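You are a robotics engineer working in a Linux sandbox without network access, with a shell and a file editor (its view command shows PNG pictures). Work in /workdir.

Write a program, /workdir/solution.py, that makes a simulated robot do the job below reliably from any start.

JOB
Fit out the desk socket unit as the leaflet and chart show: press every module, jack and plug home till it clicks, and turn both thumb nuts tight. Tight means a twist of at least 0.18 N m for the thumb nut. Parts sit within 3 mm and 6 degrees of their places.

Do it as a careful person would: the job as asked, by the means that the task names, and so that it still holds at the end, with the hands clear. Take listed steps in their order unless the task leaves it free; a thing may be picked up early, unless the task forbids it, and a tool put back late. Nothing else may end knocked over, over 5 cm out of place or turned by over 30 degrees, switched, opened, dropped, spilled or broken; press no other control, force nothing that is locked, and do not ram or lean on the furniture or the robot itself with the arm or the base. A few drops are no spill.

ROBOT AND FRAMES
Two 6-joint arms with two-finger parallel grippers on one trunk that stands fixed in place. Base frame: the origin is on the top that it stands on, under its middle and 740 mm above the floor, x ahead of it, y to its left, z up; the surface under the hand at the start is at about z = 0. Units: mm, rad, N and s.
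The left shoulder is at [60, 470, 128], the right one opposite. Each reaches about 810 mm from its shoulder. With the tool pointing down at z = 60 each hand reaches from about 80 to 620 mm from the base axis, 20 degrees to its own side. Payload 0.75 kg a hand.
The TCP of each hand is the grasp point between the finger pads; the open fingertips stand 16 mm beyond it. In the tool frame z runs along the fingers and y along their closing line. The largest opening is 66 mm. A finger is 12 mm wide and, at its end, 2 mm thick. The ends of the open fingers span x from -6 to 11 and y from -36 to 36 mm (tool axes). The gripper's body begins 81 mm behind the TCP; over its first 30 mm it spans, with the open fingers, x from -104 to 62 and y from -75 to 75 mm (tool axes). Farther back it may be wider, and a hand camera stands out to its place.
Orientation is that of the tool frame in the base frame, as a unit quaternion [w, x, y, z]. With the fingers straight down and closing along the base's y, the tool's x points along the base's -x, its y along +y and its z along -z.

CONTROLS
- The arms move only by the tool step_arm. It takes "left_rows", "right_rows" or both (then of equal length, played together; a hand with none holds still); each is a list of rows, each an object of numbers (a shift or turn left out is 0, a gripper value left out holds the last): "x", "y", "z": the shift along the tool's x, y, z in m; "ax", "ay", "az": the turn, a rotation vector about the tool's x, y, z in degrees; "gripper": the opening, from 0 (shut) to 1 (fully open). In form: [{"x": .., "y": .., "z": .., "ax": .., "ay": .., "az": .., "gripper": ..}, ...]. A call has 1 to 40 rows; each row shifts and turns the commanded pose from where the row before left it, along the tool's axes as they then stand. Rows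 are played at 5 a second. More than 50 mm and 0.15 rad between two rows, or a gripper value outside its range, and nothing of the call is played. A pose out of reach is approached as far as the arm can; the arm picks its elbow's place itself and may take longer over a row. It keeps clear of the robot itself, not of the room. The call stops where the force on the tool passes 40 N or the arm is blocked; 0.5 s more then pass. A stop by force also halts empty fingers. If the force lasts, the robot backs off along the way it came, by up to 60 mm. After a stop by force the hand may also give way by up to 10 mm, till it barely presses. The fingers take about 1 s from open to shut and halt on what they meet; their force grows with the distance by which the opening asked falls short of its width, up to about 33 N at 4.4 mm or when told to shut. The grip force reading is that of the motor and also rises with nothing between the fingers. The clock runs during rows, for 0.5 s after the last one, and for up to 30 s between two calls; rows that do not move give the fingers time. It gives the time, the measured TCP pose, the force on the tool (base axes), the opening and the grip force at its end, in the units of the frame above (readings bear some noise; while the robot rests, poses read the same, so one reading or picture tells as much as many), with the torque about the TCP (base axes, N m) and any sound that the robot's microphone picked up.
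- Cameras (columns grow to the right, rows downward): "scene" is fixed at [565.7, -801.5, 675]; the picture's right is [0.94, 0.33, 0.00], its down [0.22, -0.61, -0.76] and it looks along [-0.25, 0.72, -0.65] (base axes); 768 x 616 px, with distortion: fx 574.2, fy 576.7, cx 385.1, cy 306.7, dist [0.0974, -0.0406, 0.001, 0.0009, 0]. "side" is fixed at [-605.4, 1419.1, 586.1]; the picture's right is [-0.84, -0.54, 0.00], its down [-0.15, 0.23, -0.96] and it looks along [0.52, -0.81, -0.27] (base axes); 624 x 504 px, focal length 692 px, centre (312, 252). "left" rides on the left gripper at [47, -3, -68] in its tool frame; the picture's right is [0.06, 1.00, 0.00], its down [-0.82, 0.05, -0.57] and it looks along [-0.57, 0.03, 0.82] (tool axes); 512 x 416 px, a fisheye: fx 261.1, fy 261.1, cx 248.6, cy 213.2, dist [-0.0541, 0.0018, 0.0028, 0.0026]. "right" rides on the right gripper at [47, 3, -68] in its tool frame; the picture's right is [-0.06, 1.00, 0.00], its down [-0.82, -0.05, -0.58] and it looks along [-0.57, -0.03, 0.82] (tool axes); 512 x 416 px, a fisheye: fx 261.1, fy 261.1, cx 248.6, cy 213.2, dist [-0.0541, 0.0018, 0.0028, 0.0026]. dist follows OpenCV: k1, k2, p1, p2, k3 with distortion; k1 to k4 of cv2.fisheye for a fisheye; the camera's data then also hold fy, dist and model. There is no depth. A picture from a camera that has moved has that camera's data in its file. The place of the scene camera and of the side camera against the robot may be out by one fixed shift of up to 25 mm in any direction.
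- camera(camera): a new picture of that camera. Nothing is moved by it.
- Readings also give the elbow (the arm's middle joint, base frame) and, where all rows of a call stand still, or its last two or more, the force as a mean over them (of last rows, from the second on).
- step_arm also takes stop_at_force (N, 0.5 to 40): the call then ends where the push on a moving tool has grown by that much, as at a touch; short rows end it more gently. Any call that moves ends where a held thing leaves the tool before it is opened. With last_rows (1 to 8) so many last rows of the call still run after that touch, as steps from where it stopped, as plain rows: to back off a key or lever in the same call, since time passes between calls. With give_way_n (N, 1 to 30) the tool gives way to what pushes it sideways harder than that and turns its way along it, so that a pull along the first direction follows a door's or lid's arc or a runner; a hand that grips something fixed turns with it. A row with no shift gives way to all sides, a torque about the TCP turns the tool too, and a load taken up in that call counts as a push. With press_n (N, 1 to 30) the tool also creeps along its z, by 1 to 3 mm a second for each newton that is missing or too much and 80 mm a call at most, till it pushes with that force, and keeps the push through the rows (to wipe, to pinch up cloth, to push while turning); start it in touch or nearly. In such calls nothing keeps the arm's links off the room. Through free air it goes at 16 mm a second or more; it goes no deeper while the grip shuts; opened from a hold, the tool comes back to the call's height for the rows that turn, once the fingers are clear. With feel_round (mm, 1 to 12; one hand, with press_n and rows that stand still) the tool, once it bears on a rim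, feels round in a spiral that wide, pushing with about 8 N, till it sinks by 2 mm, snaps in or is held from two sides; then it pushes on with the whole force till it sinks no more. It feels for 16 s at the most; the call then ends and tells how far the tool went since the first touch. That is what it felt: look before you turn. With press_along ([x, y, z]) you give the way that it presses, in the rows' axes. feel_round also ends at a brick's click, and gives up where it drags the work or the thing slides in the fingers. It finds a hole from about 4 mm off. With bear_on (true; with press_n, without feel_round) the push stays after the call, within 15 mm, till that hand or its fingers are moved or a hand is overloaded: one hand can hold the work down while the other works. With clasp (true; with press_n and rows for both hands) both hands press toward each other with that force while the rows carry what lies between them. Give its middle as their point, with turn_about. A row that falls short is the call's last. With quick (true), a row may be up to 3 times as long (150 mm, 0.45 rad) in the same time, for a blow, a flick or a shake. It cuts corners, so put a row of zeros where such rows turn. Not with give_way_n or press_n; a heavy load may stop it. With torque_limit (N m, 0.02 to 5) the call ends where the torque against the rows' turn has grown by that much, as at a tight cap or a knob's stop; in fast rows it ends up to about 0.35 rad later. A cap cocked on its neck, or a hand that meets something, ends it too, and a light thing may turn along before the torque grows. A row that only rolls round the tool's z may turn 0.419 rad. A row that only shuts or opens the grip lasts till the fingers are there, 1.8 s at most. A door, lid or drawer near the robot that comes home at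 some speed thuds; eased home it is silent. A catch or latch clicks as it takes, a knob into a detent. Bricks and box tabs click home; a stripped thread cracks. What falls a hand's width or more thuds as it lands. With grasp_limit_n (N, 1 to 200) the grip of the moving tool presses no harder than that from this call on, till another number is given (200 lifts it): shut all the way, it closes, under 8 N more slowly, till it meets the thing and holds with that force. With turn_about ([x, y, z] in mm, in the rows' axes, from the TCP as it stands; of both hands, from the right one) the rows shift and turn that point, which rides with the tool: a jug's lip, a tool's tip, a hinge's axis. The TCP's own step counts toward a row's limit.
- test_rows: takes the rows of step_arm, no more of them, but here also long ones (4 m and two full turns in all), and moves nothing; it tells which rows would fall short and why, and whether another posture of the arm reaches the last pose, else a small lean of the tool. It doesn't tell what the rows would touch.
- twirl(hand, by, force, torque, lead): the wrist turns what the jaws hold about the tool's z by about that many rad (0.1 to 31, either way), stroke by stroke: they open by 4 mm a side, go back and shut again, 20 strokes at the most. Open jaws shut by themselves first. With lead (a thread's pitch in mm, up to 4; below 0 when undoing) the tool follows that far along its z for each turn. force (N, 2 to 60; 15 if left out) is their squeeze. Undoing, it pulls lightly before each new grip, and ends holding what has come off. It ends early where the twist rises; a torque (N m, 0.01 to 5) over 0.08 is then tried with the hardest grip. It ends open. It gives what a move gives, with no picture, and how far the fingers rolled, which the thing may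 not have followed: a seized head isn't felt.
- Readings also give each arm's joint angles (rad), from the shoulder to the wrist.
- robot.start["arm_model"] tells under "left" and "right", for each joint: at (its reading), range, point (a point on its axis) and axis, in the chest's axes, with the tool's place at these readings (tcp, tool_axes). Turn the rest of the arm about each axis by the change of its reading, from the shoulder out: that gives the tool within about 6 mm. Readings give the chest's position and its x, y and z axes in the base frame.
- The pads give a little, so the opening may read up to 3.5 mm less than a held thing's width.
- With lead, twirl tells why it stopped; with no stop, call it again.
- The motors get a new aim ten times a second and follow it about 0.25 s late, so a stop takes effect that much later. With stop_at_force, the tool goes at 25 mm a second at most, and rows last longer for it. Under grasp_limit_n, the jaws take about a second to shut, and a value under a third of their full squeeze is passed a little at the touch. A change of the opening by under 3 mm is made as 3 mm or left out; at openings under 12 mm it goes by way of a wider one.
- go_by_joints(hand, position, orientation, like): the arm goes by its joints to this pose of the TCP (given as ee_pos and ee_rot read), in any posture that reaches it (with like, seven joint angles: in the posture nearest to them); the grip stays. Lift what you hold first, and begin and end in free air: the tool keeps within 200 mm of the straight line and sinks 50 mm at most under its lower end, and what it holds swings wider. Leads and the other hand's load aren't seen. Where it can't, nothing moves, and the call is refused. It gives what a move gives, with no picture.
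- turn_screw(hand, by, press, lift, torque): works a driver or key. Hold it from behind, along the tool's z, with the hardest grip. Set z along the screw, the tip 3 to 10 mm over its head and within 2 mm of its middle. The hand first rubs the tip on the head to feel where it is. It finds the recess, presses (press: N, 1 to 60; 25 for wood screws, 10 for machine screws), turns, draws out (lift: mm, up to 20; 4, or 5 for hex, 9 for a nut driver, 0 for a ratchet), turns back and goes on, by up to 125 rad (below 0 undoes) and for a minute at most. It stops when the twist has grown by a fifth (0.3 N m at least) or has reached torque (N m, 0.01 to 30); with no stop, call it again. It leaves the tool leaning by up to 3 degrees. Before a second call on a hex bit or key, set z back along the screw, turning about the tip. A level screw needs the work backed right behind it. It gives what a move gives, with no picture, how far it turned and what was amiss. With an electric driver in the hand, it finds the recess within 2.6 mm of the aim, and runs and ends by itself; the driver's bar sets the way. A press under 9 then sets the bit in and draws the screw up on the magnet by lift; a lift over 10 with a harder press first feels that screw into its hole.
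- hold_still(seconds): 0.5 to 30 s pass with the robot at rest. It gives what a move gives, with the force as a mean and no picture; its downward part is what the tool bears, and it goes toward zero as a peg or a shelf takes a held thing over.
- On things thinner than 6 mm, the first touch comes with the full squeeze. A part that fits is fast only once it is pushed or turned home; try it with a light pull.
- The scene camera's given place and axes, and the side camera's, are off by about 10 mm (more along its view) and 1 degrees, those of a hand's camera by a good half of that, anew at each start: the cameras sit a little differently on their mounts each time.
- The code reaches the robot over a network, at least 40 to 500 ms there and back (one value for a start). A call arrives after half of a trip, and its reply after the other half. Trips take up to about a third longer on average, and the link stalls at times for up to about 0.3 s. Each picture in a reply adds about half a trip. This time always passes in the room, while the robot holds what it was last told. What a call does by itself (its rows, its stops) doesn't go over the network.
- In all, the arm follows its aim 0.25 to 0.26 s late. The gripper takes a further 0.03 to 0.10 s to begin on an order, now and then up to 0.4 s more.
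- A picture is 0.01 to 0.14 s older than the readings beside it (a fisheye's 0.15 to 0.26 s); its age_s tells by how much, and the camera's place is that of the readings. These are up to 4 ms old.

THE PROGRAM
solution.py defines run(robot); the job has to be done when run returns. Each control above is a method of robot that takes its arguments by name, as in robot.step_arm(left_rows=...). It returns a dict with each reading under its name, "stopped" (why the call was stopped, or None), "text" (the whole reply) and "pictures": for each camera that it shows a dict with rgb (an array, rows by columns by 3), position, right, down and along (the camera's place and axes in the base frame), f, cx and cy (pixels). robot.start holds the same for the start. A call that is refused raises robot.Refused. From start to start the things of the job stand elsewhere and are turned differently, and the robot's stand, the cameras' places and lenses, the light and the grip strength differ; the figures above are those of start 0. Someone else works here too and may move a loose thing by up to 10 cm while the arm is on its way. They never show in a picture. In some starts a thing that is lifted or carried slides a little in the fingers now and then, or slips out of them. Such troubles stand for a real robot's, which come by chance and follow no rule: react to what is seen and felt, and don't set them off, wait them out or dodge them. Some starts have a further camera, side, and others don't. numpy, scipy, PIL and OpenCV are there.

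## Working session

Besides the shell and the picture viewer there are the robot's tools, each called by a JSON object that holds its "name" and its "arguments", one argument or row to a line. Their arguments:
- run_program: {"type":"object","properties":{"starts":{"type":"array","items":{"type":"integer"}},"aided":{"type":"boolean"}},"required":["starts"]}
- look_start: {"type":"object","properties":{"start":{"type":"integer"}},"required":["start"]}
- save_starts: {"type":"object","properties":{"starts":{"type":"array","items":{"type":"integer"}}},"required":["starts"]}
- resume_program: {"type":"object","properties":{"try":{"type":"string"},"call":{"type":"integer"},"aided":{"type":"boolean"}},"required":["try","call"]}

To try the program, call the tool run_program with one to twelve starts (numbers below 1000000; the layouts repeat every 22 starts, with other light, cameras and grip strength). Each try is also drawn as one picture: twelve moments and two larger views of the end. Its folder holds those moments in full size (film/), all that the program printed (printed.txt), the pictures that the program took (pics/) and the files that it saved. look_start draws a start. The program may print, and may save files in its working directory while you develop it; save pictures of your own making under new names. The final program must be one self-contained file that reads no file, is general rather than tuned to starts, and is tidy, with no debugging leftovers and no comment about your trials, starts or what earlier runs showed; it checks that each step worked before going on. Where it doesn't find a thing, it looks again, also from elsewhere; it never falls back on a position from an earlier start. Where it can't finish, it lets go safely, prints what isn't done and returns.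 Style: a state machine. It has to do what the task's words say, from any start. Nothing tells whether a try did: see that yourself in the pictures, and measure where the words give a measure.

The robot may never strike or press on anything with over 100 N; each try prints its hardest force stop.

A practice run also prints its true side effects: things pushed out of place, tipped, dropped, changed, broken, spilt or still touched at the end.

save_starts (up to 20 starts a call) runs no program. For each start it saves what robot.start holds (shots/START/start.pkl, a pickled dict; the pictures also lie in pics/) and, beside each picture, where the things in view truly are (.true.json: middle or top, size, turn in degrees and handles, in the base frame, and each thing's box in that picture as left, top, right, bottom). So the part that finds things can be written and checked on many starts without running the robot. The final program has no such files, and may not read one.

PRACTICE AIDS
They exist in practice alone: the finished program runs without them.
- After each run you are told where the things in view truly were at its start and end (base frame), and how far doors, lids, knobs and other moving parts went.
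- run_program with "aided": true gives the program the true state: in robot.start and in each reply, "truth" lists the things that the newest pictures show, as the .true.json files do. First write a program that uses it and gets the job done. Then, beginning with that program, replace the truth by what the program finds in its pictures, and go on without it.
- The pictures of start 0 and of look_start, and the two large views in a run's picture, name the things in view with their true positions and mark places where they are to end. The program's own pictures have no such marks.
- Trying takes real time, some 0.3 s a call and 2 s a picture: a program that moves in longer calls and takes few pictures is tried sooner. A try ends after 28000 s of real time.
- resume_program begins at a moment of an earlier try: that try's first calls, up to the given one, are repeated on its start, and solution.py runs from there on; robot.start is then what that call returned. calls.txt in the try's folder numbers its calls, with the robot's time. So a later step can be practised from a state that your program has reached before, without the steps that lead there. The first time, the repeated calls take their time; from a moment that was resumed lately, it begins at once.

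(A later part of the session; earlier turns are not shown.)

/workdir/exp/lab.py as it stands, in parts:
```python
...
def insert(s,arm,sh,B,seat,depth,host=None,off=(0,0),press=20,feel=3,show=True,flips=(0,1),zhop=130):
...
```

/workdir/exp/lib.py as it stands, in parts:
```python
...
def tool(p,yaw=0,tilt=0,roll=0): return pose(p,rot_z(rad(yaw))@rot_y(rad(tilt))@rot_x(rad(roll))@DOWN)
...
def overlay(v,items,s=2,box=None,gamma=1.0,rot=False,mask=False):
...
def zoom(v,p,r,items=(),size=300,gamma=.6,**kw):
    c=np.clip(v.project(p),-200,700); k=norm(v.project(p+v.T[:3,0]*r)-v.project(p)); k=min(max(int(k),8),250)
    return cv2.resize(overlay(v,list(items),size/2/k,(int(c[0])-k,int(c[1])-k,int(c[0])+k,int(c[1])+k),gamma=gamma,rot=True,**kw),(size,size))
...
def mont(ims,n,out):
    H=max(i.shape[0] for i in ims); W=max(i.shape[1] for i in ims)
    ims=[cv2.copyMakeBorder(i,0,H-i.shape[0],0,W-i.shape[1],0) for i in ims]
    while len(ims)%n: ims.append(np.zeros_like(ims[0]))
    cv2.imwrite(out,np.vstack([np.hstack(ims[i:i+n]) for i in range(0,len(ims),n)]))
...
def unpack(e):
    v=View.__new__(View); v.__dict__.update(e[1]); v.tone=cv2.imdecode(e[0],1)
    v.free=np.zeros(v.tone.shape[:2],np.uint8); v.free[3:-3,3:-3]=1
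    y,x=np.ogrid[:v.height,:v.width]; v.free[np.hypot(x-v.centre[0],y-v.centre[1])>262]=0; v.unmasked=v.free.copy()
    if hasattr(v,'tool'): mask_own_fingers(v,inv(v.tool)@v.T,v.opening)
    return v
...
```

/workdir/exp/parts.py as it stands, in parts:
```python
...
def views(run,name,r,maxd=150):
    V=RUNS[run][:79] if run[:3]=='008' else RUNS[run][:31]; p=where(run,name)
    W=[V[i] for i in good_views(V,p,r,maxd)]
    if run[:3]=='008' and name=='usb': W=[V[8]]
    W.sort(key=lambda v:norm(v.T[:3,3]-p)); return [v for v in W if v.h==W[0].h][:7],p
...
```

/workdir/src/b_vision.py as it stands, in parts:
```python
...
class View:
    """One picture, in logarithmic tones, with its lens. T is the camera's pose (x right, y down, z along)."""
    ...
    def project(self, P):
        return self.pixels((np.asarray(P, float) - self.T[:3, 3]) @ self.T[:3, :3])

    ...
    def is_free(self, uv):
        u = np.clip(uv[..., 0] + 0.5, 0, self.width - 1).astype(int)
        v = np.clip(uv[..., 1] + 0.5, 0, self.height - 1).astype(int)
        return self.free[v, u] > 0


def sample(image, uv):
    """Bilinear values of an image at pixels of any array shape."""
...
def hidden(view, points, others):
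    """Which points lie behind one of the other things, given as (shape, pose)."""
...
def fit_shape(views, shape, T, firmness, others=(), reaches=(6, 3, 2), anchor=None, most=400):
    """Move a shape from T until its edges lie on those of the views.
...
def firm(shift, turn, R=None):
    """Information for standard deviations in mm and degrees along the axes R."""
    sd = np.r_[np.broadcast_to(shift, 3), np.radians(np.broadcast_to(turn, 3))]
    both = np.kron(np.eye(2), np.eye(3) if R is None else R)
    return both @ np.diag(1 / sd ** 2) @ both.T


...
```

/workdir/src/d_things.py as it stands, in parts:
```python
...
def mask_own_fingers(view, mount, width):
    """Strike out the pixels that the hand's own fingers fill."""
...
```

View /workdir/v/a.png

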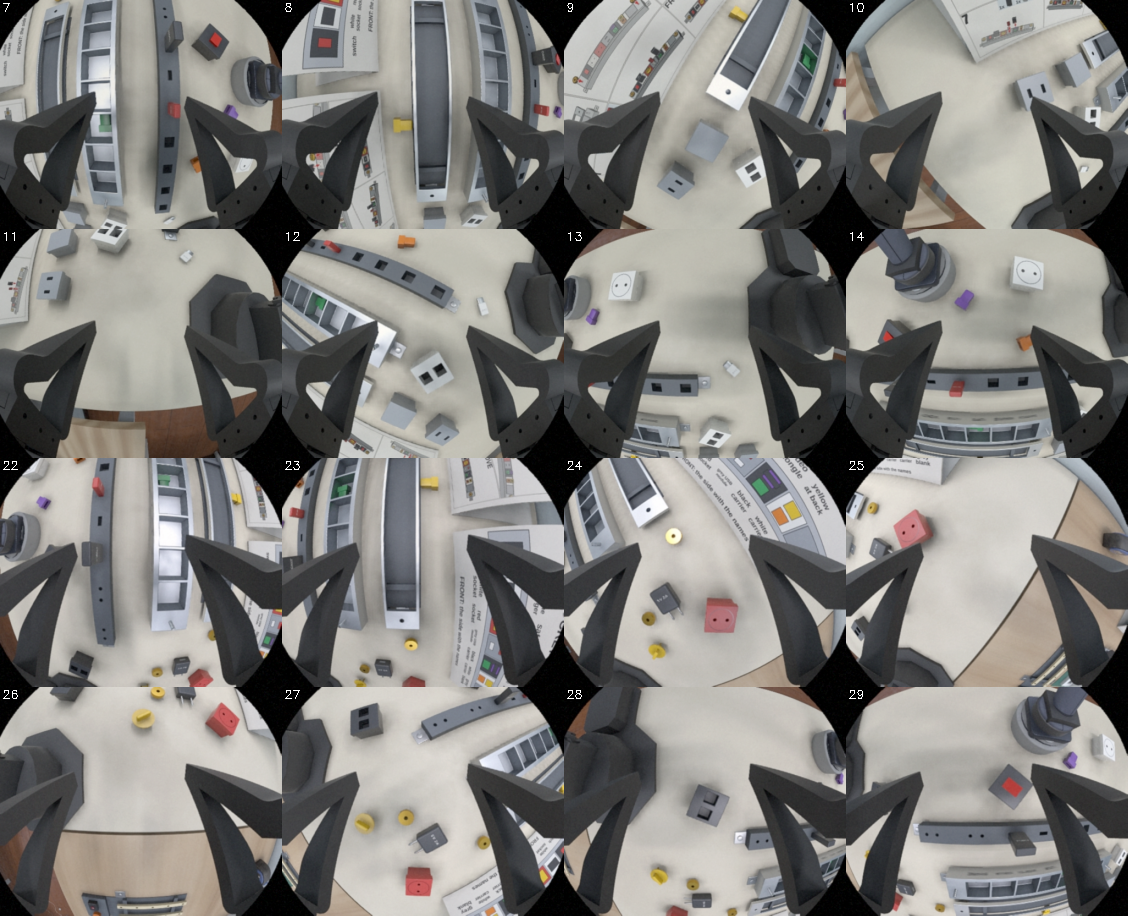

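{"name": "run_program", "arguments": {
  "starts": [2,4,7,10,25,28,30,35],
  "aided": true
}}

```text
start 2: the program ran to its end; ended at 140 s after 65 calls; force stops 0; side effects: none; picture: runs/026_start2/film.png
truly, at the start (base frame, mm): top frame middle [445.0, -65.0, 17.0], turned -90.0 degrees; switch module middle [453.0, -329.0, 24.0], turned 98.0 degrees; socket module middle [128.0, -15.0, 21.0], turned 114.0 degrees; socket module middle [388.0, -411.0, 21.0], turned 61.0 degrees; charging module middle [375.0, 389.0, 21.0], turned 123.0 degrees; jack carrier middle [131.0, -112.0, 21.0], turned 145.0 degrees; jack carrier middle [280.0, 206.0, 21.0], turned -116.0 degrees; blank module middle [372.0, 241.0, 21.0], turned -116.0 degrees; network jack middle [413.0, 170.0, 9.0], turned 171.0 degrees; video jack middle [472.0, 182.0, 9.0], turned 157.0 degrees; network jack middle [89.0, 203.0, 9.0], turned 144.0 degrees; audio jack middle [208.0, 276.0, 9.0], turned 131.0 degrees; memory stick middle [235.0, -45.0, 40.0], turned -90.0 degrees; receiver dongle middle [400.0, -340.0, 4.0], turned -178.0 degrees; video dongle middle [235.0, -145.0, 50.0], turned -90.0 degrees; phone charger middle [282.0, -15.0, 23.0], turned 90.0 degrees
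truly, at the end (base frame, mm): top frame middle [445.0, -65.0, 17.0], turned -90.0 degrees; switch module middle [453.0, -329.0, 24.0], turned 98.0 degrees; socket module middle [128.0, -15.0, 21.0], turned 114.0 degrees; socket module middle [388.0, -411.0, 21.0], turned 61.0 degrees; charging module middle [375.0, 389.0, 21.0], turned 123.0 degrees; jack carrier middle [131.0, -112.0, 21.0], turned 145.0 degrees; jack carrier middle [280.0, 206.0, 21.0], turned -116.0 degrees; blank module middle [372.0, 241.0, 21.0], turned -116.0 degrees; network jack middle [413.0, 170.0, 9.0], turned 171.0 degrees; video jack middle [472.0, 182.0, 9.0], turned 157.0 degrees; network jack middle [89.0, 203.0, 9.0], turned 144.0 degrees; audio jack middle [208.0, 276.0, 9.0], turned 131.0 degrees; memory stick middle [235.0, -45.0, 40.0], turned -90.0 degrees; receiver dongle middle [400.0, -340.0, 4.0], turned -178.0 degrees; video dongle middle [235.0, -145.0, 50.0], turned -90.0 degrees; phone charger middle [282.0, -15.0, 23.0], turned 90.0 degrees

start 4: the program ran to its end; ended at 169 s after 66 calls; force stops 0; side effects: none; picture: runs/026_start4/film.png
truly, at the start (base frame, mm): top frame middle [395.0, 35.0, 17.0], turned -90.0 degrees; switch module middle [94.0, -28.0, 24.0], turned 169.0 degrees; socket module middle [263.0, 332.0, 21.0], turned -46.0 degrees; socket module middle [53.0, -294.0, 21.0], turned -121.0 degrees; charging module middle [103.0, 174.0, 21.0], turned 13.0 degrees; jack carrier middle [224.0, -127.0, 21.0], turned -178.0 degrees; jack carrier middle [83.0, 323.0, 21.0], turned 105.0 degrees; blank module middle [340.0, 434.0, 21.0], turned -66.0 degrees; network jack middle [345.0, 362.0, 9.0], turned 125.0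 degrees; video jack middle [295.0, 266.0, 11.0], turned 176.0 degrees; network jack middle [393.0, 288.0, 9.0], turned -106.0 degrees; audio jack middle [113.0, -129.0, 9.0], turned -170.0 degrees; memory stick middle [185.0, 55.0, 40.0], turned -90.0 degrees; receiver dongle middle [220.0, -292.0, 4.0], turned 131.0 degrees; video dongle middle [185.0, -45.0, 50.0], turned -90.0 degrees; phone charger middle [239.0, -20.0, 12.0], turned 173.0 degrees
truly, at the end (base frame, mm): top frame middle [395.0, 35.0, 17.0], turned -90.0 degrees; switch module middle [94.0, -28.0, 24.0], turned 169.0 degrees; socket module middle [263.0, 332.0, 21.0], turned -46.0 degrees; socket module middle [53.0, -294.0, 21.0], turned -121.0 degrees; charging module middle [103.0, 174.0, 21.0], turned 13.0 degrees; jack carrier middle [224.0, -127.0, 21.0], turned -178.0 degrees; jack carrier middle [83.0, 323.0, 21.0], turned 105.0 degrees; blank module middle [340.0, 434.0, 21.0], turned -66.0 degrees; network jack middle [345.0, 362.0, 9.0], turned 125.0 degrees; video jack middle [295.0, 266.0, 11.0], turned 176.0 degrees; network jack middle [393.0, 288.0, 9.0], turned -106.0 degrees; audio jack middle [113.0, -129.0, 9.0], turned -170.0 degrees; memory stick middle [185.0, 55.0, 40.0], turned -90.0 degrees; receiver dongle middle [220.0, -292.0, 4.0], turned 131.0 degrees; video dongle middle [185.0, -45.0, 50.0], turned -90.0 degrees; phone charger middle [239.0, -20.0, 12.0], turned 173.0 degrees

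start 7: the program ran to its end; ended at 198 s after 67 calls; force stops 0; side effects: none; picture: runs/026_start7/film.png
truly, at the start (base frame, mm): top frame middle [445.0, -65.0, 17.0], turned -90.0 degrees; switch module middle [131.0, -194.0, 24.0], turned 153.0 degrees; socket module middle [234.0, 404.0, 21.0], turned -168.0 degrees; socket module middle [8.0, -253.0, 21.0], turned 103.0 degrees; charging module middle [350.0, 312.0, 21.0], turned 45.0 degrees; jack carrier middle [227.0, -514.0, 21.0], turned -14.0 degrees; jack carrier middle [323.0, 201.0, 21.0], turned -155.0 degrees; blank module middle [212.0, 300.0, 21.0], turned -124.0 degrees; network jack middle [480.0, 203.0, 9.0], turned 21.0 degrees; video jack middle [287.0, -200.0, 9.0], turned -24.0 degrees; network jack middle [427.0, 193.0, 9.0], turned 73.0 degrees; audio jack middle [126.0, 184.0, 9.0], turned 47.0 degrees; memory stick middle [235.0, -45.0, 40.0], turned -90.0 degrees; receiver dongle middle [392.0, -311.0, 4.0], turned 129.0 degrees; video dongle middle [235.0, -145.0, 50.0], turned -90.0 degrees; phone charger middle [342.0, -312.0, 13.0], turned -167.0 degrees
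truly, at the end (base frame, mm): top frame middle [445.0, -65.0, 17.0], turned -90.0 degrees; switch module middle [131.0, -194.0, 24.0], turned 153.0 degrees; socket module middle [234.0, 404.0, 21.0], turned -168.0 degrees; socket module middle [8.0, -253.0, 21.0], turned 103.0 degrees; charging module middle [350.0, 312.0, 21.0], turned 45.0 degrees; jack carrier middle [227.0, -514.0, 21.0], turned -14.0 degrees; jack carrier middle [323.0, 201.0, 21.0], turned -155.0 degrees; blank module middle [212.0, 300.0, 21.0], turned -124.0 degrees; network jack middle [480.0, 203.0, 9.0], turned 21.0 degrees; video jack middle [287.0, -200.0, 9.0], turned -24.0 degrees; network jack middle [427.0, 193.0, 9.0], turned 73.0 degrees; audio jack middle [126.0, 184.0, 9.0], turned 47.0 degrees; memory stick middle [235.0, -45.0, 40.0], turned -90.0 degrees; receiver dongle middle [392.0, -311.0, 4.0], turned 129.0 degrees; video dongle middle [235.0, -145.0, 50.0], turned -90.0 degrees; phone charger middle [342.0, -312.0, 13.0], turned -167.0 degrees

start 10: the program ran to its end; ended at 138 s after 65 calls; force stops 0; side effects: none; picture: runs/026_start10/film.png
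truly, at the start (base frame, mm): top frame middle [395.0, -65.0, 17.0], turned -90.0 degrees; switch module middle [62.0, -233.0, 24.0], turned 56.0 degrees; socket module middle [408.0, 209.0, 21.0], turned 161.0 degrees; socket module middle [347.0, -420.0, 21.0], turned -12.0 degrees; charging module middle [307.0, 323.0, 21.0], turned 120.0 degrees; jack carrier middle [257.0, -449.0, 21.0], turned -79.0 degrees; jack carrier middle [188.0, 330.0, 21.0], turned 130.0 degrees; blank module middle [18.0, 114.0, 21.0], turned -28.0 degrees; network jack middle [287.0, 218.0, 9.0], turned 86.0 degrees; video jack middle [231.0, 90.0, 9.0], turned -86.0 degrees; network jack middle [230.0, 37.0, 9.0], turned -86.0 degrees; audio jack middle [239.0, -44.0, 9.0], turned 158.0 degrees; memory stick middle [185.0, -45.0, 40.0], turned -90.0 degrees; receiver dongle middle [452.0, -221.0, 4.0], turned -121.0 degrees; video dongle middle [185.0, -145.0, 50.0], turned -90.0 degrees; phone charger middle [371.0, -339.0, 12.0], turned -90.0 degrees
truly, at the end (base frame, mm): top frame middle [395.0, -65.0, 17.0], turned -90.0 degrees; switch module middle [62.0, -233.0, 24.0], turned 56.0 degrees; socket module middle [408.0, 209.0, 21.0], turned 161.0 degrees; socket module middle [347.0, -420.0, 21.0], turned -12.0 degrees; charging module middle [307.0, 323.0, 21.0], turned 120.0 degrees; jack carrier middle [257.0, -449.0, 21.0], turned -79.0 degrees; jack carrier middle [188.0, 330.0, 21.0], turned 130.0 degrees; blank module middle [18.0, 114.0, 21.0], turned -28.0 degrees; network jack middle [287.0, 218.0, 9.0], turned 86.0 degrees; video jack middle [231.0, 90.0, 9.0], turned -86.0 degrees; network jack middle [230.0, 37.0, 9.0], turned -86.0 degrees; audio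 jack middle [239.0, -44.0, 9.0], turned 158.0 degrees; memory stick middle [185.0, -45.0, 40.0], turned -90.0 degrees; receiver dongle middle [452.0, -221.0, 4.0], turned -121.0 degrees; video dongle middle [185.0, -145.0, 50.0], turned -90.0 degrees; phone charger middle [371.0, -339.0, 12.0], turned -90.0 degrees

start 25: the program ran to its end; ended at 141 s after 66 calls; force stops 0; side effects: none; picture: runs/026_start25/film.png
truly, at the start (base frame, mm): top frame middle [445.0, -65.0, 17.0], turned -90.0 degrees; switch module middle [369.0, -565.0, 24.0], turned -47.0 degrees; socket module middle [465.0, 399.0, 21.0], turned 112.0 degrees; socket module middle [307.0, -375.0, 21.0], turned 132.0 degrees; charging module middle [260.0, 279.0, 21.0], turned -81.0 degrees; jack carrier middle [77.0, -275.0, 21.0], turned -177.0 degrees; jack carrier middle [357.0, 282.0, 21.0], turned -20.0 degrees; blank module middle [391.0, 399.0, 21.0], turned 88.0 degrees; network jack middle [308.0, 189.0, 9.0], turned 78.0 degrees; video jack middle [136.0, -102.0, 9.0], turned 175.0 degrees; network jack middle [482.0, 193.0, 9.0], turned 168.0 degrees; audio jack middle [418.0, 200.0, 9.0], turned -78.0 degrees; memory stick middle [235.0, -45.0, 40.0], turned -90.0 degrees; receiver dongle middle [158.0, 216.0, 4.0], turned -26.0 degrees; video dongle middle [235.0, -145.0, 50.0], turned -90.0 degrees; phone charger middle [292.0, 26.0, 12.0], turned -7.0 degrees
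truly, at the end (base frame, mm): top frame middle [445.0, -65.0, 17.0], turned -90.0 degrees; switch module middle [369.0, -565.0, 24.0], turned -47.0 degrees; socket module middle [465.0, 399.0, 21.0], turned 112.0 degrees; socket module middle [307.0, -375.0, 21.0], turned 132.0 degrees; charging module middle [260.0, 279.0, 21.0], turned -81.0 degrees; jack carrier middle [77.0, -275.0, 21.0], turned -177.0 degrees; jack carrier middle [357.0, 282.0, 21.0], turned -20.0 degrees; blank module middle [391.0, 399.0, 21.0], turned 88.0 degrees; network jack middle [308.0, 189.0, 9.0], turned 78.0 degrees; video jack middle [136.0, -102.0, 9.0], turned 175.0 degrees; network jack middle [482.0, 193.0, 9.0], turned 168.0 degrees; audio jack middle [418.0, 200.0, 9.0], turned -78.0 degrees; memory stick middle [235.0, -45.0, 40.0], turned -90.0 degrees; receiver dongle middle [158.0, 216.0, 4.0], turned -26.0 degrees; video dongle middle [235.0, -145.0, 50.0], turned -90.0 degrees; phone charger middle [292.0, 26.0, 12.0], turned -7.0 degrees

start 28: the program ran to its end; ended at 140 s after 64 calls; force stops 0; side effects: none; picture: runs/026_start28/film.png
truly, at the start (base frame, mm): top frame middle [443.0, -15.0, 17.0], turned -91.0 degrees; switch module middle [239.0, -367.0, 24.0], turned -1.0 degrees; socket module middle [289.0, 299.0, 21.0], turned 139.0 degrees; socket module middle [325.0, -336.0, 21.0], turned -90.0 degrees; charging module middle [161.0, 350.0, 21.0], turned 110.0 degrees; jack carrier middle [339.0, -518.0, 21.0], turned 12.0 degrees; jack carrier middle [284.0, -20.0, 21.0], turned -171.0 degrees; blank module middle [255.0, 451.0, 21.0], turned 122.0 degrees; network jack middle [425.0, 234.0, 9.0], turned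 96.0 degrees; video jack middle [180.0, -14.0, 9.0], turned -1.0 degrees; network jack middle [286.0, -90.0, 9.0], turned -21.0 degrees; audio jack middle [429.0, 401.0, 9.0], turned -51.0 degrees; memory stick middle [235.0, 5.0, 40.0], turned -90.0 degrees; receiver dongle middle [386.0, -30.0, 4.0], turned 180.0 degrees; video dongle middle [235.0, -95.0, 50.0], turned -90.0 degrees; phone charger middle [404.0, -346.0, 12.0], turned -25.0 degrees
truly, at the end (base frame, mm): top frame middle [443.0, -15.0, 17.0], turned -91.0 degrees; switch module middle [239.0, -367.0, 24.0], turned -1.0 degrees; socket module middle [289.0, 299.0, 21.0], turned 139.0 degrees; socket module middle [325.0, -336.0, 21.0], turned -90.0 degrees; charging module middle [161.0, 350.0, 21.0], turned 110.0 degrees; jack carrier middle [339.0, -518.0, 21.0], turned 12.0 degrees; jack carrier middle [284.0, -20.0, 21.0], turned -171.0 degrees; blank module middle [255.0, 451.0, 21.0], turned 122.0 degrees; network jack middle [425.0, 234.0, 9.0], turned 96.0 degrees; video jack middle [180.0, -14.0, 9.0], turned -1.0 degrees; network jack middle [286.0, -90.0, 9.0], turned -21.0 degrees; audio jack middle [429.0, 401.0, 9.0], turned -51.0 degrees; memory stick middle [235.0, 5.0, 40.0], turned -90.0 degrees; receiver dongle middle [386.0, -30.0, 4.0], turned 180.0 degrees; video dongle middle [235.0, -95.0, 50.0], turned -90.0 degrees; phone charger middle [404.0, -346.0, 12.0], turned -25.0 degrees

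start 30: the program ran to its end; ended at 141 s after 64 calls; force stops 0; side effects: none; picture: runs/026_start30/film.png
truly, at the start (base frame, mm): top frame middle [445.0, -15.0, 17.0], turned -90.0 degrees; switch module middle [275.0, -157.0, 24.0], turned 1.0 degrees; socket module middle [345.0, 360.0, 21.0], turned 113.0 degrees; socket module middle [249.0, -357.0, 21.0], turned 165.0 degrees; charging module middle [153.0, 53.0, 21.0], turned 88.0 degrees; jack carrier middle [225.0, -442.0, 21.0], turned 94.0 degrees; jack carrier middle [123.0, 205.0, 21.0], turned 145.0 degrees; blank module middle [191.0, 339.0, 21.0], turned 161.0 degrees; network jack middle [283.0, -3.0, 9.0], turned 32.0 degrees; video jack middle [133.0, -32.0, 9.0], turned -136.0 degrees; network jack middle [334.0, 251.0, 9.0], turned 94.0 degrees; audio jack middle [205.0, 274.0, 9.0], turned -113.0 degrees; memory stick middle [235.0, 5.0, 40.0], turned -90.0 degrees; receiver dongle middle [132.0, -314.0, 4.0], turned 138.0 degrees; video dongle middle [235.0, -95.0, 50.0], turned -90.0 degrees; phone charger middle [321.0, -397.0, 12.0], turned -173.0 degrees
truly, at the end (base frame, mm): top frame middle [445.0, -15.0, 17.0], turned -90.0 degrees; switch module middle [275.0, -157.0, 24.0], turned 1.0 degrees; socket module middle [345.0, 360.0, 21.0], turned 113.0 degrees; socket module middle [249.0, -357.0, 21.0], turned 165.0 degrees; charging module middle [153.0, 53.0, 21.0], turned 88.0 degrees; jack carrier middle [225.0, -442.0, 21.0], turned 94.0 degrees; jack carrier middle [123.0, 205.0, 21.0], turned 145.0 degrees; blank module middle [191.0, 339.0, 21.0], turned 161.0 degrees; network jack middle [283.0, -3.0, 9.0], turned 32.0 degrees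; video jack middle [133.0, -32.0, 9.0], turned -136.0 degrees; network jack middle [334.0, 251.0, 9.0], turned 94.0 degrees; audio jack middle [205.0, 274.0, 9.0], turned -113.0 degrees; memory stick middle [235.0, 5.0, 40.0], turned -90.0 degrees; receiver dongle middle [132.0, -314.0, 4.0], turned 138.0 degrees; video dongle middle [235.0, -95.0, 50.0], turned -90.0 degrees; phone charger middle [321.0, -397.0, 12.0], turned -173.0 degrees

start 35: the program ran to its end; ended at 155 s after 65 calls; force stops 0; side effects: none; picture: runs/026_start35/film.png
truly, at the start (base frame, mm): top frame middle [445.0, -15.0, 17.0], turned -90.0 degrees; switch module middle [422.0, -379.0, 24.0], turned -48.0 degrees; socket module middle [396.0, 249.0, 21.0], turned -48.0 degrees; socket module middle [315.0, -316.0, 21.0], turned -137.0 degrees; charging module middle [42.0, 163.0, 21.0], turned -129.0 degrees; jack carrier middle [151.0, -194.0, 21.0], turned -169.0 degrees; jack carrier middle [236.0, 313.0, 21.0], turned -165.0 degrees; blank module middle [378.0, 457.0, 21.0], turned 36.0 degrees; network jack middle [249.0, 374.0, 9.0], turned 134.0 degrees; video jack middle [420.0, 338.0, 9.0], turned -65.0 degrees; network jack middle [159.0, -107.0, 9.0], turned -145.0 degrees; audio jack middle [299.0, 141.0, 9.0], turned 9.0 degrees; memory stick middle [235.0, 5.0, 40.0], turned -90.0 degrees; receiver dongle middle [372.0, -242.0, 4.0], turned -6.0 degrees; video dongle middle [235.0, -95.0, 50.0], turned -90.0 degrees; phone charger middle [85.0, -87.0, 12.0], turned 139.0 degrees
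truly, at the end (base frame, mm): top frame middle [445.0, -15.0, 17.0], turned -90.0 degrees; switch module middle [422.0, -379.0, 24.0], turned -48.0 degrees; socket module middle [396.0, 249.0, 21.0], turned -48.0 degrees; socket module middle [315.0, -316.0, 21.0], turned -137.0 degrees; charging module middle [42.0, 163.0, 21.0], turned -129.0 degrees; jack carrier middle [151.0, -194.0, 21.0], turned -169.0 degrees; jack carrier middle [236.0, 313.0, 21.0], turned -165.0 degrees; blank module middle [378.0, 457.0, 21.0], turned 36.0 degrees; network jack middle [249.0, 374.0, 9.0], turned 134.0 degrees; video jack middle [420.0, 338.0, 9.0], turned -65.0 degrees; network jack middle [159.0, -107.0, 9.0], turned -145.0 degrees; audio jack middle [299.0, 141.0, 9.0], turned 9.0 degrees; memory stick middle [235.0, 5.0, 40.0], turned -90.0 degrees; receiver dongle middle [372.0, -242.0, 4.0], turned -6.0 degrees; video dongle middle [235.0, -95.0, 50.0], turned -90.0 degrees; phone charger middle [85.0, -87.0, 12.0], turned 139.0 degrees
```

```bash
cd /workdir; for d in runs/026_*; do echo $d $(grep -c skip $d/log.txt) $(grep -c none $d/log.txt) $(awk '$3=="left"||$3=="right"{if($4<7&&$5<0.55)printf "%s%s:%s ",$3,$4,$5}' $d/log.txt) $(grep fingers $d/log.txt | cut -d' ' -f4-) $(tail -1 $d/log.txt); done
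cat > exp/sv.py <<'EOF'
import sys; sys.path.insert(0,'/workdir/exp')
from lib import *
import json
RUNS=sorted(glob.glob('/workdir/runs/02[56]_start*'),key=lambda p:int(p.split('start')[1])%22)
def load(path):
    d=pickle.load(open(path+'/survey.pkl','rb')); V=[unpack(e) for e in d['views']]; cal=d['cal']; U=cal.unit
    for v in V:
        g=cal.geometries[v.hand]; v.tool=g.tool(v.q); v.T=v.tool@g.eye; v.free=v.unmasked.copy(); mask_own_fingers(v,g.eye,v.opening)
        f=fit_shape([v],UNIT,U,firm(1.5,.3))
        if f.score>.5 and f.seen>60: v.T=U@inv(f.T)@v.T
    return V,U
def truth(path):
    k=int(path.split('start')[1])%22; out={}
    for f in glob.glob(f'/workdir/shots/{k}/pics/*.true.json'):
        t=json.load(open(f)); t=t if isinstance(t,list) else t.get('things',t)
        for e in t: out[(e['name'],tuple(e['centre']))]=e
    return list(out.values())
EOF
cat > /tmp/a.py <<'EOF'
import sys; sys.path.insert(0,'/workdir/exp')
from sv import *
ims=[]
for r,p in (('025_start1',(347,-101,8)),('025_start5',(286,78,13)),('026_start2',(282,-15,23)),('026_start7',(342,-312,13)),('026_start4',(295,266,11)),('026_start28',(386,-30,4))):
    V,U=load('/workdir/runs/'+r); p=np.array(p,float)
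    ok=[v for v in V if v.is_free(v.project(p)) and not hidden(v,p[None]+(0,0,4),[(UNIT,U)])[0]]
    ok.sort(key=lambda v:norm(v.T[:3,3]-p))
    ims+=[zoom(v,p,45,size=190) for v in (ok*3)[:3]]
mont(ims,6,'/workdir/v/a.png')
EOF
python /tmp/a.py
```

```text
runs/026_start10 0 0 left3:0.53 0.65 [ 2.14 0.1 -0.72] [ 0.13 -0.28 -0.51] 0.71 [ 0.15 -0.42 0.32] [ 0.21 -0.26 0.52] 138 7.6 unit [294.01 -63.77 0. ]
runs/026_start2 0 0 0.73 [ 2.1 -0.41 1.35] [ 0.09 -0.36 -0.08] 0.65 [0.35 0.33 0.45] [ 0.05 -0.21 -0.44] 140 7.5 unit [343.99 -66.26 0. ]
runs/026_start25 0 0 0.76 [-0.04 -0.25 0.09] [-0.09 -0.17 -0.19] 0.71 [2.41 1.26 0.04] [-0.1 -0.34 0.55] 141 7.2 unit [354.77 -61.69 0. ]
runs/026_start28 0 0 0.75 [ 1.76 -0.17 0.97] [-0.02 -0.18 0.37] 0.70 [0.46 0.71 0.54] [ 0.05 -0.2 -0.32] 140 7.6 unit [344.88 -11.26 0. ]
runs/026_start30 0 0 left6:0.53 right3:0.47 0.60 [1.27 1.69 0.87] [ 0.11 -0.16 0.22] 0.60 [ 1.3 -1.21 -0.22] [ 0.1 -0.31 0.34] 141 7.4 unit [342.68 -12.67 0. ]
runs/026_start35 0 0 left3:0.49 0.67 [ 1.15 -0.88 0.74] [ 0.28 -0.18 0.09] 0.70 [0.63 0.94 0.65] [ 0.22 -0.17 -0.36] 155 7.7 unit [341.57 -13.18 0. ]
runs/026_start4 0 0 0.61 [ 2.44 0.31 -2.2 ] [ 0.04 -0.54 -0.05] 0.70 [ 0.05 -0.14 -0. ] [-0.01 -0.23 0.12] 169 7.8 unit [293.26 34.44 0. ]
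runs/026_start7 0 0 right3:0.54 0.73 [ 0.94 -0.73 1.01] [-0.05 -0.15 0.09] 0.68 [1.15 1.21 1.68] [ 0.15 -0.26 -0.7 ] 197 7.8 unit [344.79 -66.89 0. ]
```

View /workdir/v/a.png

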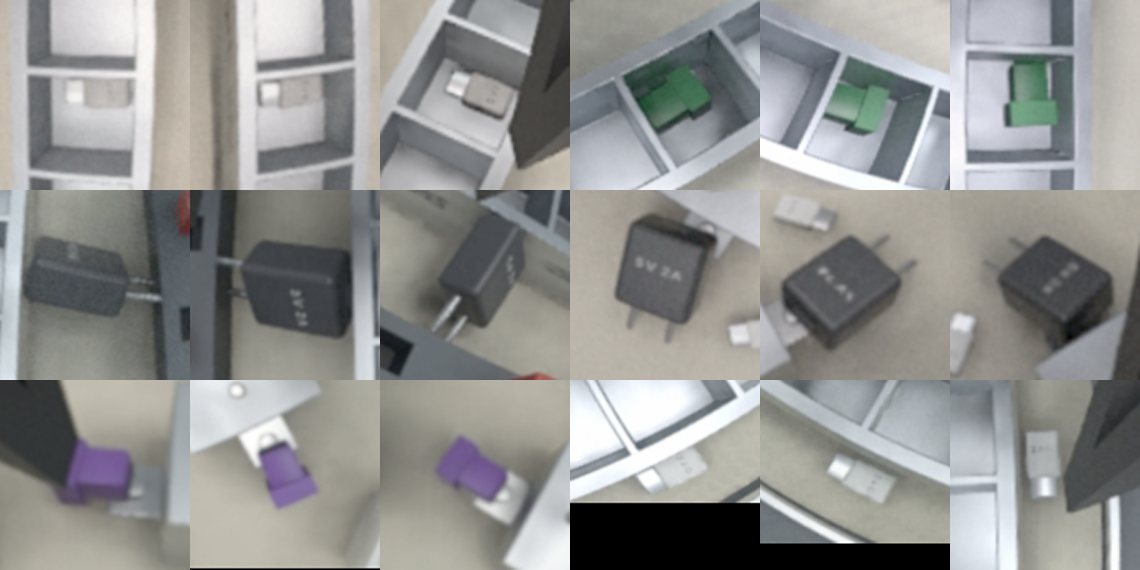

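```bash
cd /workdir; cat > /tmp/a.py <<'EOF'
import sys; sys.path.insert(0,'/workdir/exp')
from sv import *
V,U=load('/workdir/runs/025_start5')
ims=[]
s=pickle.load(open('/workdir/shots/5/start.pkl','rb'))
ims.append(overlay(View(s['pictures']['scene']),[],1,(300,100,768,560),gamma=.7))
W=pickle.load(open('/workdir/runs/018_start0/views.pkl','rb')); print(len(W))
for tag,png,d in W[-1:]: ims.append(cv2.imdecode(png,1)[:,:,::-1])
mont(ims,2,'/workdir/v/a.png')
print(glob.glob('/workdir/runs/018_start0/film/*'))
EOF
python /tmp/a.py
```

```text
10
['/workdir/runs/018_start0/film/01_16s.png', '/workdir/runs/018_start0/film/09_141s.png', '/workdir/runs/018_start0/film/08_122s.png', '/workdir/runs/018_start0/film/02_33s.png', '/workdir/runs/018_start0/film/00_0s.png', '/workdir/runs/018_start0/film/05_70s.png', '/workdir/runs/018_start0/film/10_188s.png', '/workdir/runs/018_start0/film/07_103s.png', '/workdir/runs/018_start0/film/11_200s.png', '/workdir/runs/018_start0/film/03_45s.png', '/workdir/runs/018_start0/film/04_60s.png', '/workdir/runs/018_start0/film/06_90s.png']
```

View /workdir/v/a.png

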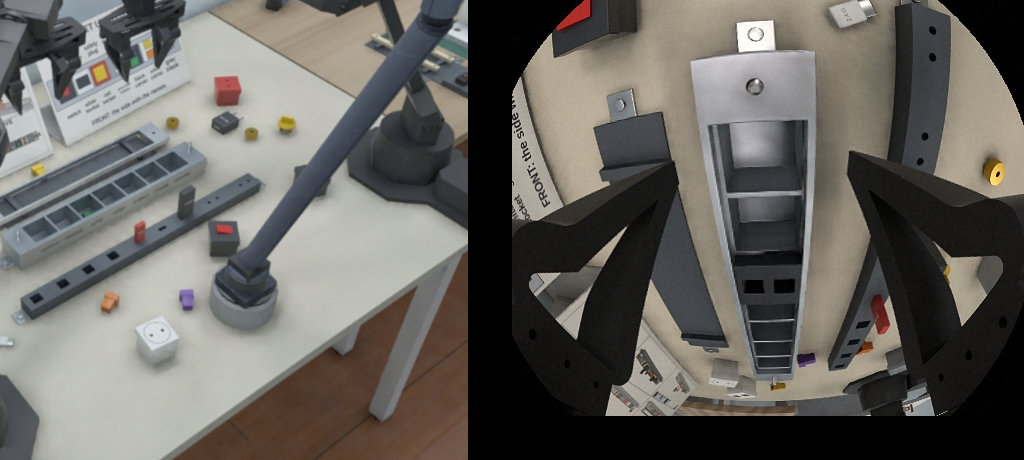

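```bash
cd /workdir; cat > /tmp/a.py <<'EOF'
import sys; sys.path.insert(0,'/workdir/exp')
from sv import *
ims=[]
for r in RUNS[:10:2]+RUNS[1:2]:
    V,U=load(r)
    # rectify on a leaning plane
    X,Y=np.meshgrid(np.arange(260,-60,-2.),np.arange(560,-560,-2.),indexing='ij')
    acc=np.zeros(X.shape+(3,)); wt=np.zeros(X.shape)
    P=np.stack([U[0,3]+190+X*0+X,Y,0*X],-1)
    for v in V:
        uv=v.project(P); w=v.is_free(uv)*(v.T[0,3]<P[...,0]+30)/norm(P-v.T[:3,3],axis=-1)**8; acc+=sample(bgr(v),uv)*w[...,None]; wt+=w
    ims.append((acc/(wt[...,None]+1e-40)).astype(np.uint8))
mont(ims,2,'/workdir/v/a.png')
EOF
python /tmp/a.py
```

```text
(no output)
```

View /workdir/v/a.png

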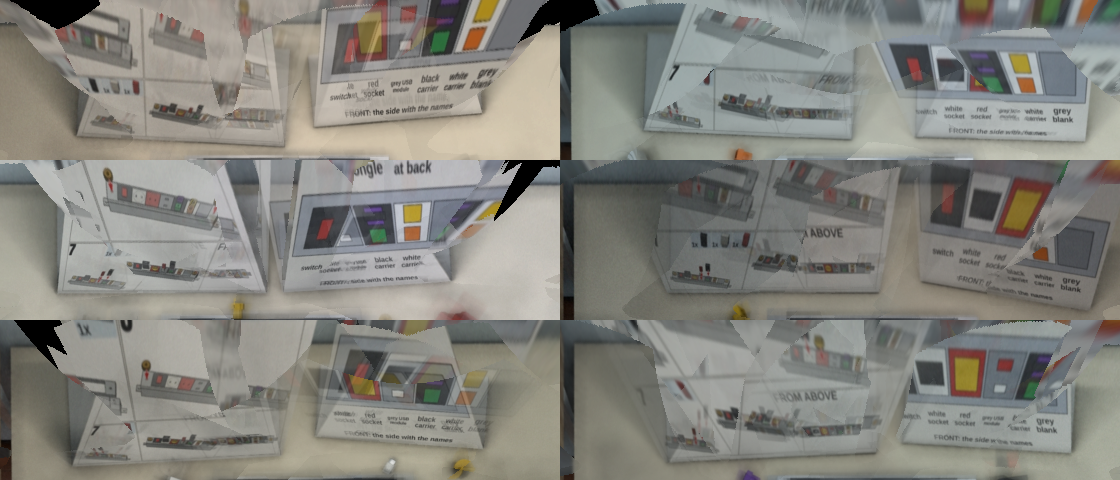

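```bash
cd /workdir; cat > /tmp/a.py <<'EOF'
import sys; sys.path.insert(0,'/workdir/exp')
from sv import *
from collections import defaultdict
def feat(t): return np.stack([t[...,0]-t[...,1],t[...,2]-t[...,1],t.mean(-1)],-1)/TONES
S=defaultdict(list); TT=[]
for r in RUNS:
    V,U=load(r); tr=truth(r); fr=[e for e in tr if 'frame' in e['name']][0]; off=U[:3,3]-(np.array(fr['centre'])-(100,0,17))
    X,Y=np.meshgrid(np.arange(0,480,8.),np.arange(-500,500,8.)); G=np.stack([X,Y,0*X],-1).reshape(-1,3)
    for v in V:
        uv=v.project(G); ok=v.is_free(uv)&(norm(G-v.T[:3,3],axis=1)<330); ok[ok]=~hidden(v,G[ok]+(0,0,1),[(UNIT,U)])
        F=feat(sample(v.tone,uv[ok])); tab=np.median(F,0); TT.append(np.r_[tab,np.percentile(F-tab,[16,84],axis=0).T.ravel()])
        for e in tr:
            if 'frame' in e['name']: continue
            c=np.array(e['centre'])+off
            if norm(c-v.T[:3,3])>300 or not v.is_free(v.project(c)) or hidden(v,c[None],[(UNIT,U)])[0]: continue
            rr=18 if e['size'][0]>40 else 3
            P=c+np.random.default_rng(0).uniform(-rr,rr,(30,3)); uv=v.project(P); f=feat(sample(v.tone,uv[v.is_free(uv)]))-tab
            nm=e['name']; m=np.median(f,0)
            S[nm,r,tuple(e['centre'])].append(f)
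R=defaultdict(list)
for (nm,r,c),f in S.items():
    f=np.concatenate(f); m=np.median(f,0)
    if nm=='socket module': nm+=' red' if m[0]>.3 else ' white'
    if nm=='jack carrier': nm+=' black' if m[2]<-.7 else ' white'
    if nm=='network jack': nm+=' orange' if m[0]>.38 else ' yellow'
    R[nm].append(f)
for nm,L in R.items():
    f=np.concatenate(L); print('%-22s'%nm,len(L),np.percentile(f,[10,50,90],axis=0).T.ravel(),'sd of medians',np.std([np.median(x,0) for x in L],0))
print(np.percentile(TT,[5,50,95],axis=0))
EOF
python /tmp/a.py
```

```text
network jack yellow    10 [ 0.12  0.14  0.15 -0.94 -0.71 -0.49 -0.33 -0.15  0.02] sd of medians [0.   0.08 0.08]
video jack             10 [ 0.15  0.21  0.28  0.48  0.61  0.72 -0.54 -0.3  -0.15] sd of medians [0.02 0.04 0.08]
network jack orange    10 [ 0.39  0.47  0.52 -0.54 -0.34 -0.18 -0.52 -0.27 -0.11] sd of medians [0.02 0.06 0.11]
memory stick           10 [ 0.46  0.64  0.74  0.    0.04  0.07 -0.97 -0.75 -0.42] sd of medians [0.02 0.01 0.02]
video dongle           10 [-0.05 -0.03 -0.01  0.05  0.08  0.12 -1.17 -0.9  -0.54] sd of medians [0.   0.01 0.06]
socket module white    10 [-0.05 -0.03 -0.02  0.03  0.08  0.09 -0.18  0.19  0.34] sd of medians [0.   0.   0.09]
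blank module           10 [-0.08 -0.06 -0.04  0.08  0.13  0.14 -0.54 -0.13 -0.02] sd of medians [0.01 0.01 0.07]
receiver dongle        10 [-0.04 -0.03 -0.02  0.07  0.08  0.09 -0.12  0.19  0.35] sd of medians [0.01 0.   0.14]
charging module        10 [-0.08 -0.06 -0.04  0.07  0.13  0.14 -0.61 -0.19 -0.03] sd of medians [0.   0.01 0.06]
jack carrier white     10 [-0.05 -0.04 -0.02  0.04  0.08  0.09 -0.88 -0.02  0.33] sd of medians [0.   0.01 0.09]
audio jack             10 [-0.7  -0.52 -0.3  -0.34 -0.24 -0.12 -0.72 -0.48 -0.27] sd of medians [0.09 0.05 0.1 ]
jack carrier black     10 [-0.06 -0.04 -0.01  0.05  0.11  0.14 -1.58 -0.88 -0.62] sd of medians [0.01 0.01 0.09]
phone charger          10 [-0.06 -0.04 -0.02  0.1   0.12  0.14 -0.87 -0.64 -0.38] sd of medians [0.01 0.   0.08]
switch module          10 [-0.05 -0.02  1.03  0.01  0.1   0.13 -0.99 -0.72 -0.48] sd of medians [0.01 0.01 0.07]
socket module red      10 [ 0.53  0.68  0.82  0.    0.06  0.08 -0.85 -0.55 -0.36] sd of medians [0.06 0.01 0.08]
[[-0.04 -0.11  1.61 -0.06  0.   -0.02  0.01 -0.93  0.06]
 [ 0.01 -0.08  1.85 -0.03  0.01 -0.01  0.06 -0.38  0.13]
 [ 0.06 -0.04  2.03 -0.01  0.02  0.    0.12 -0.15  0.27]]
```

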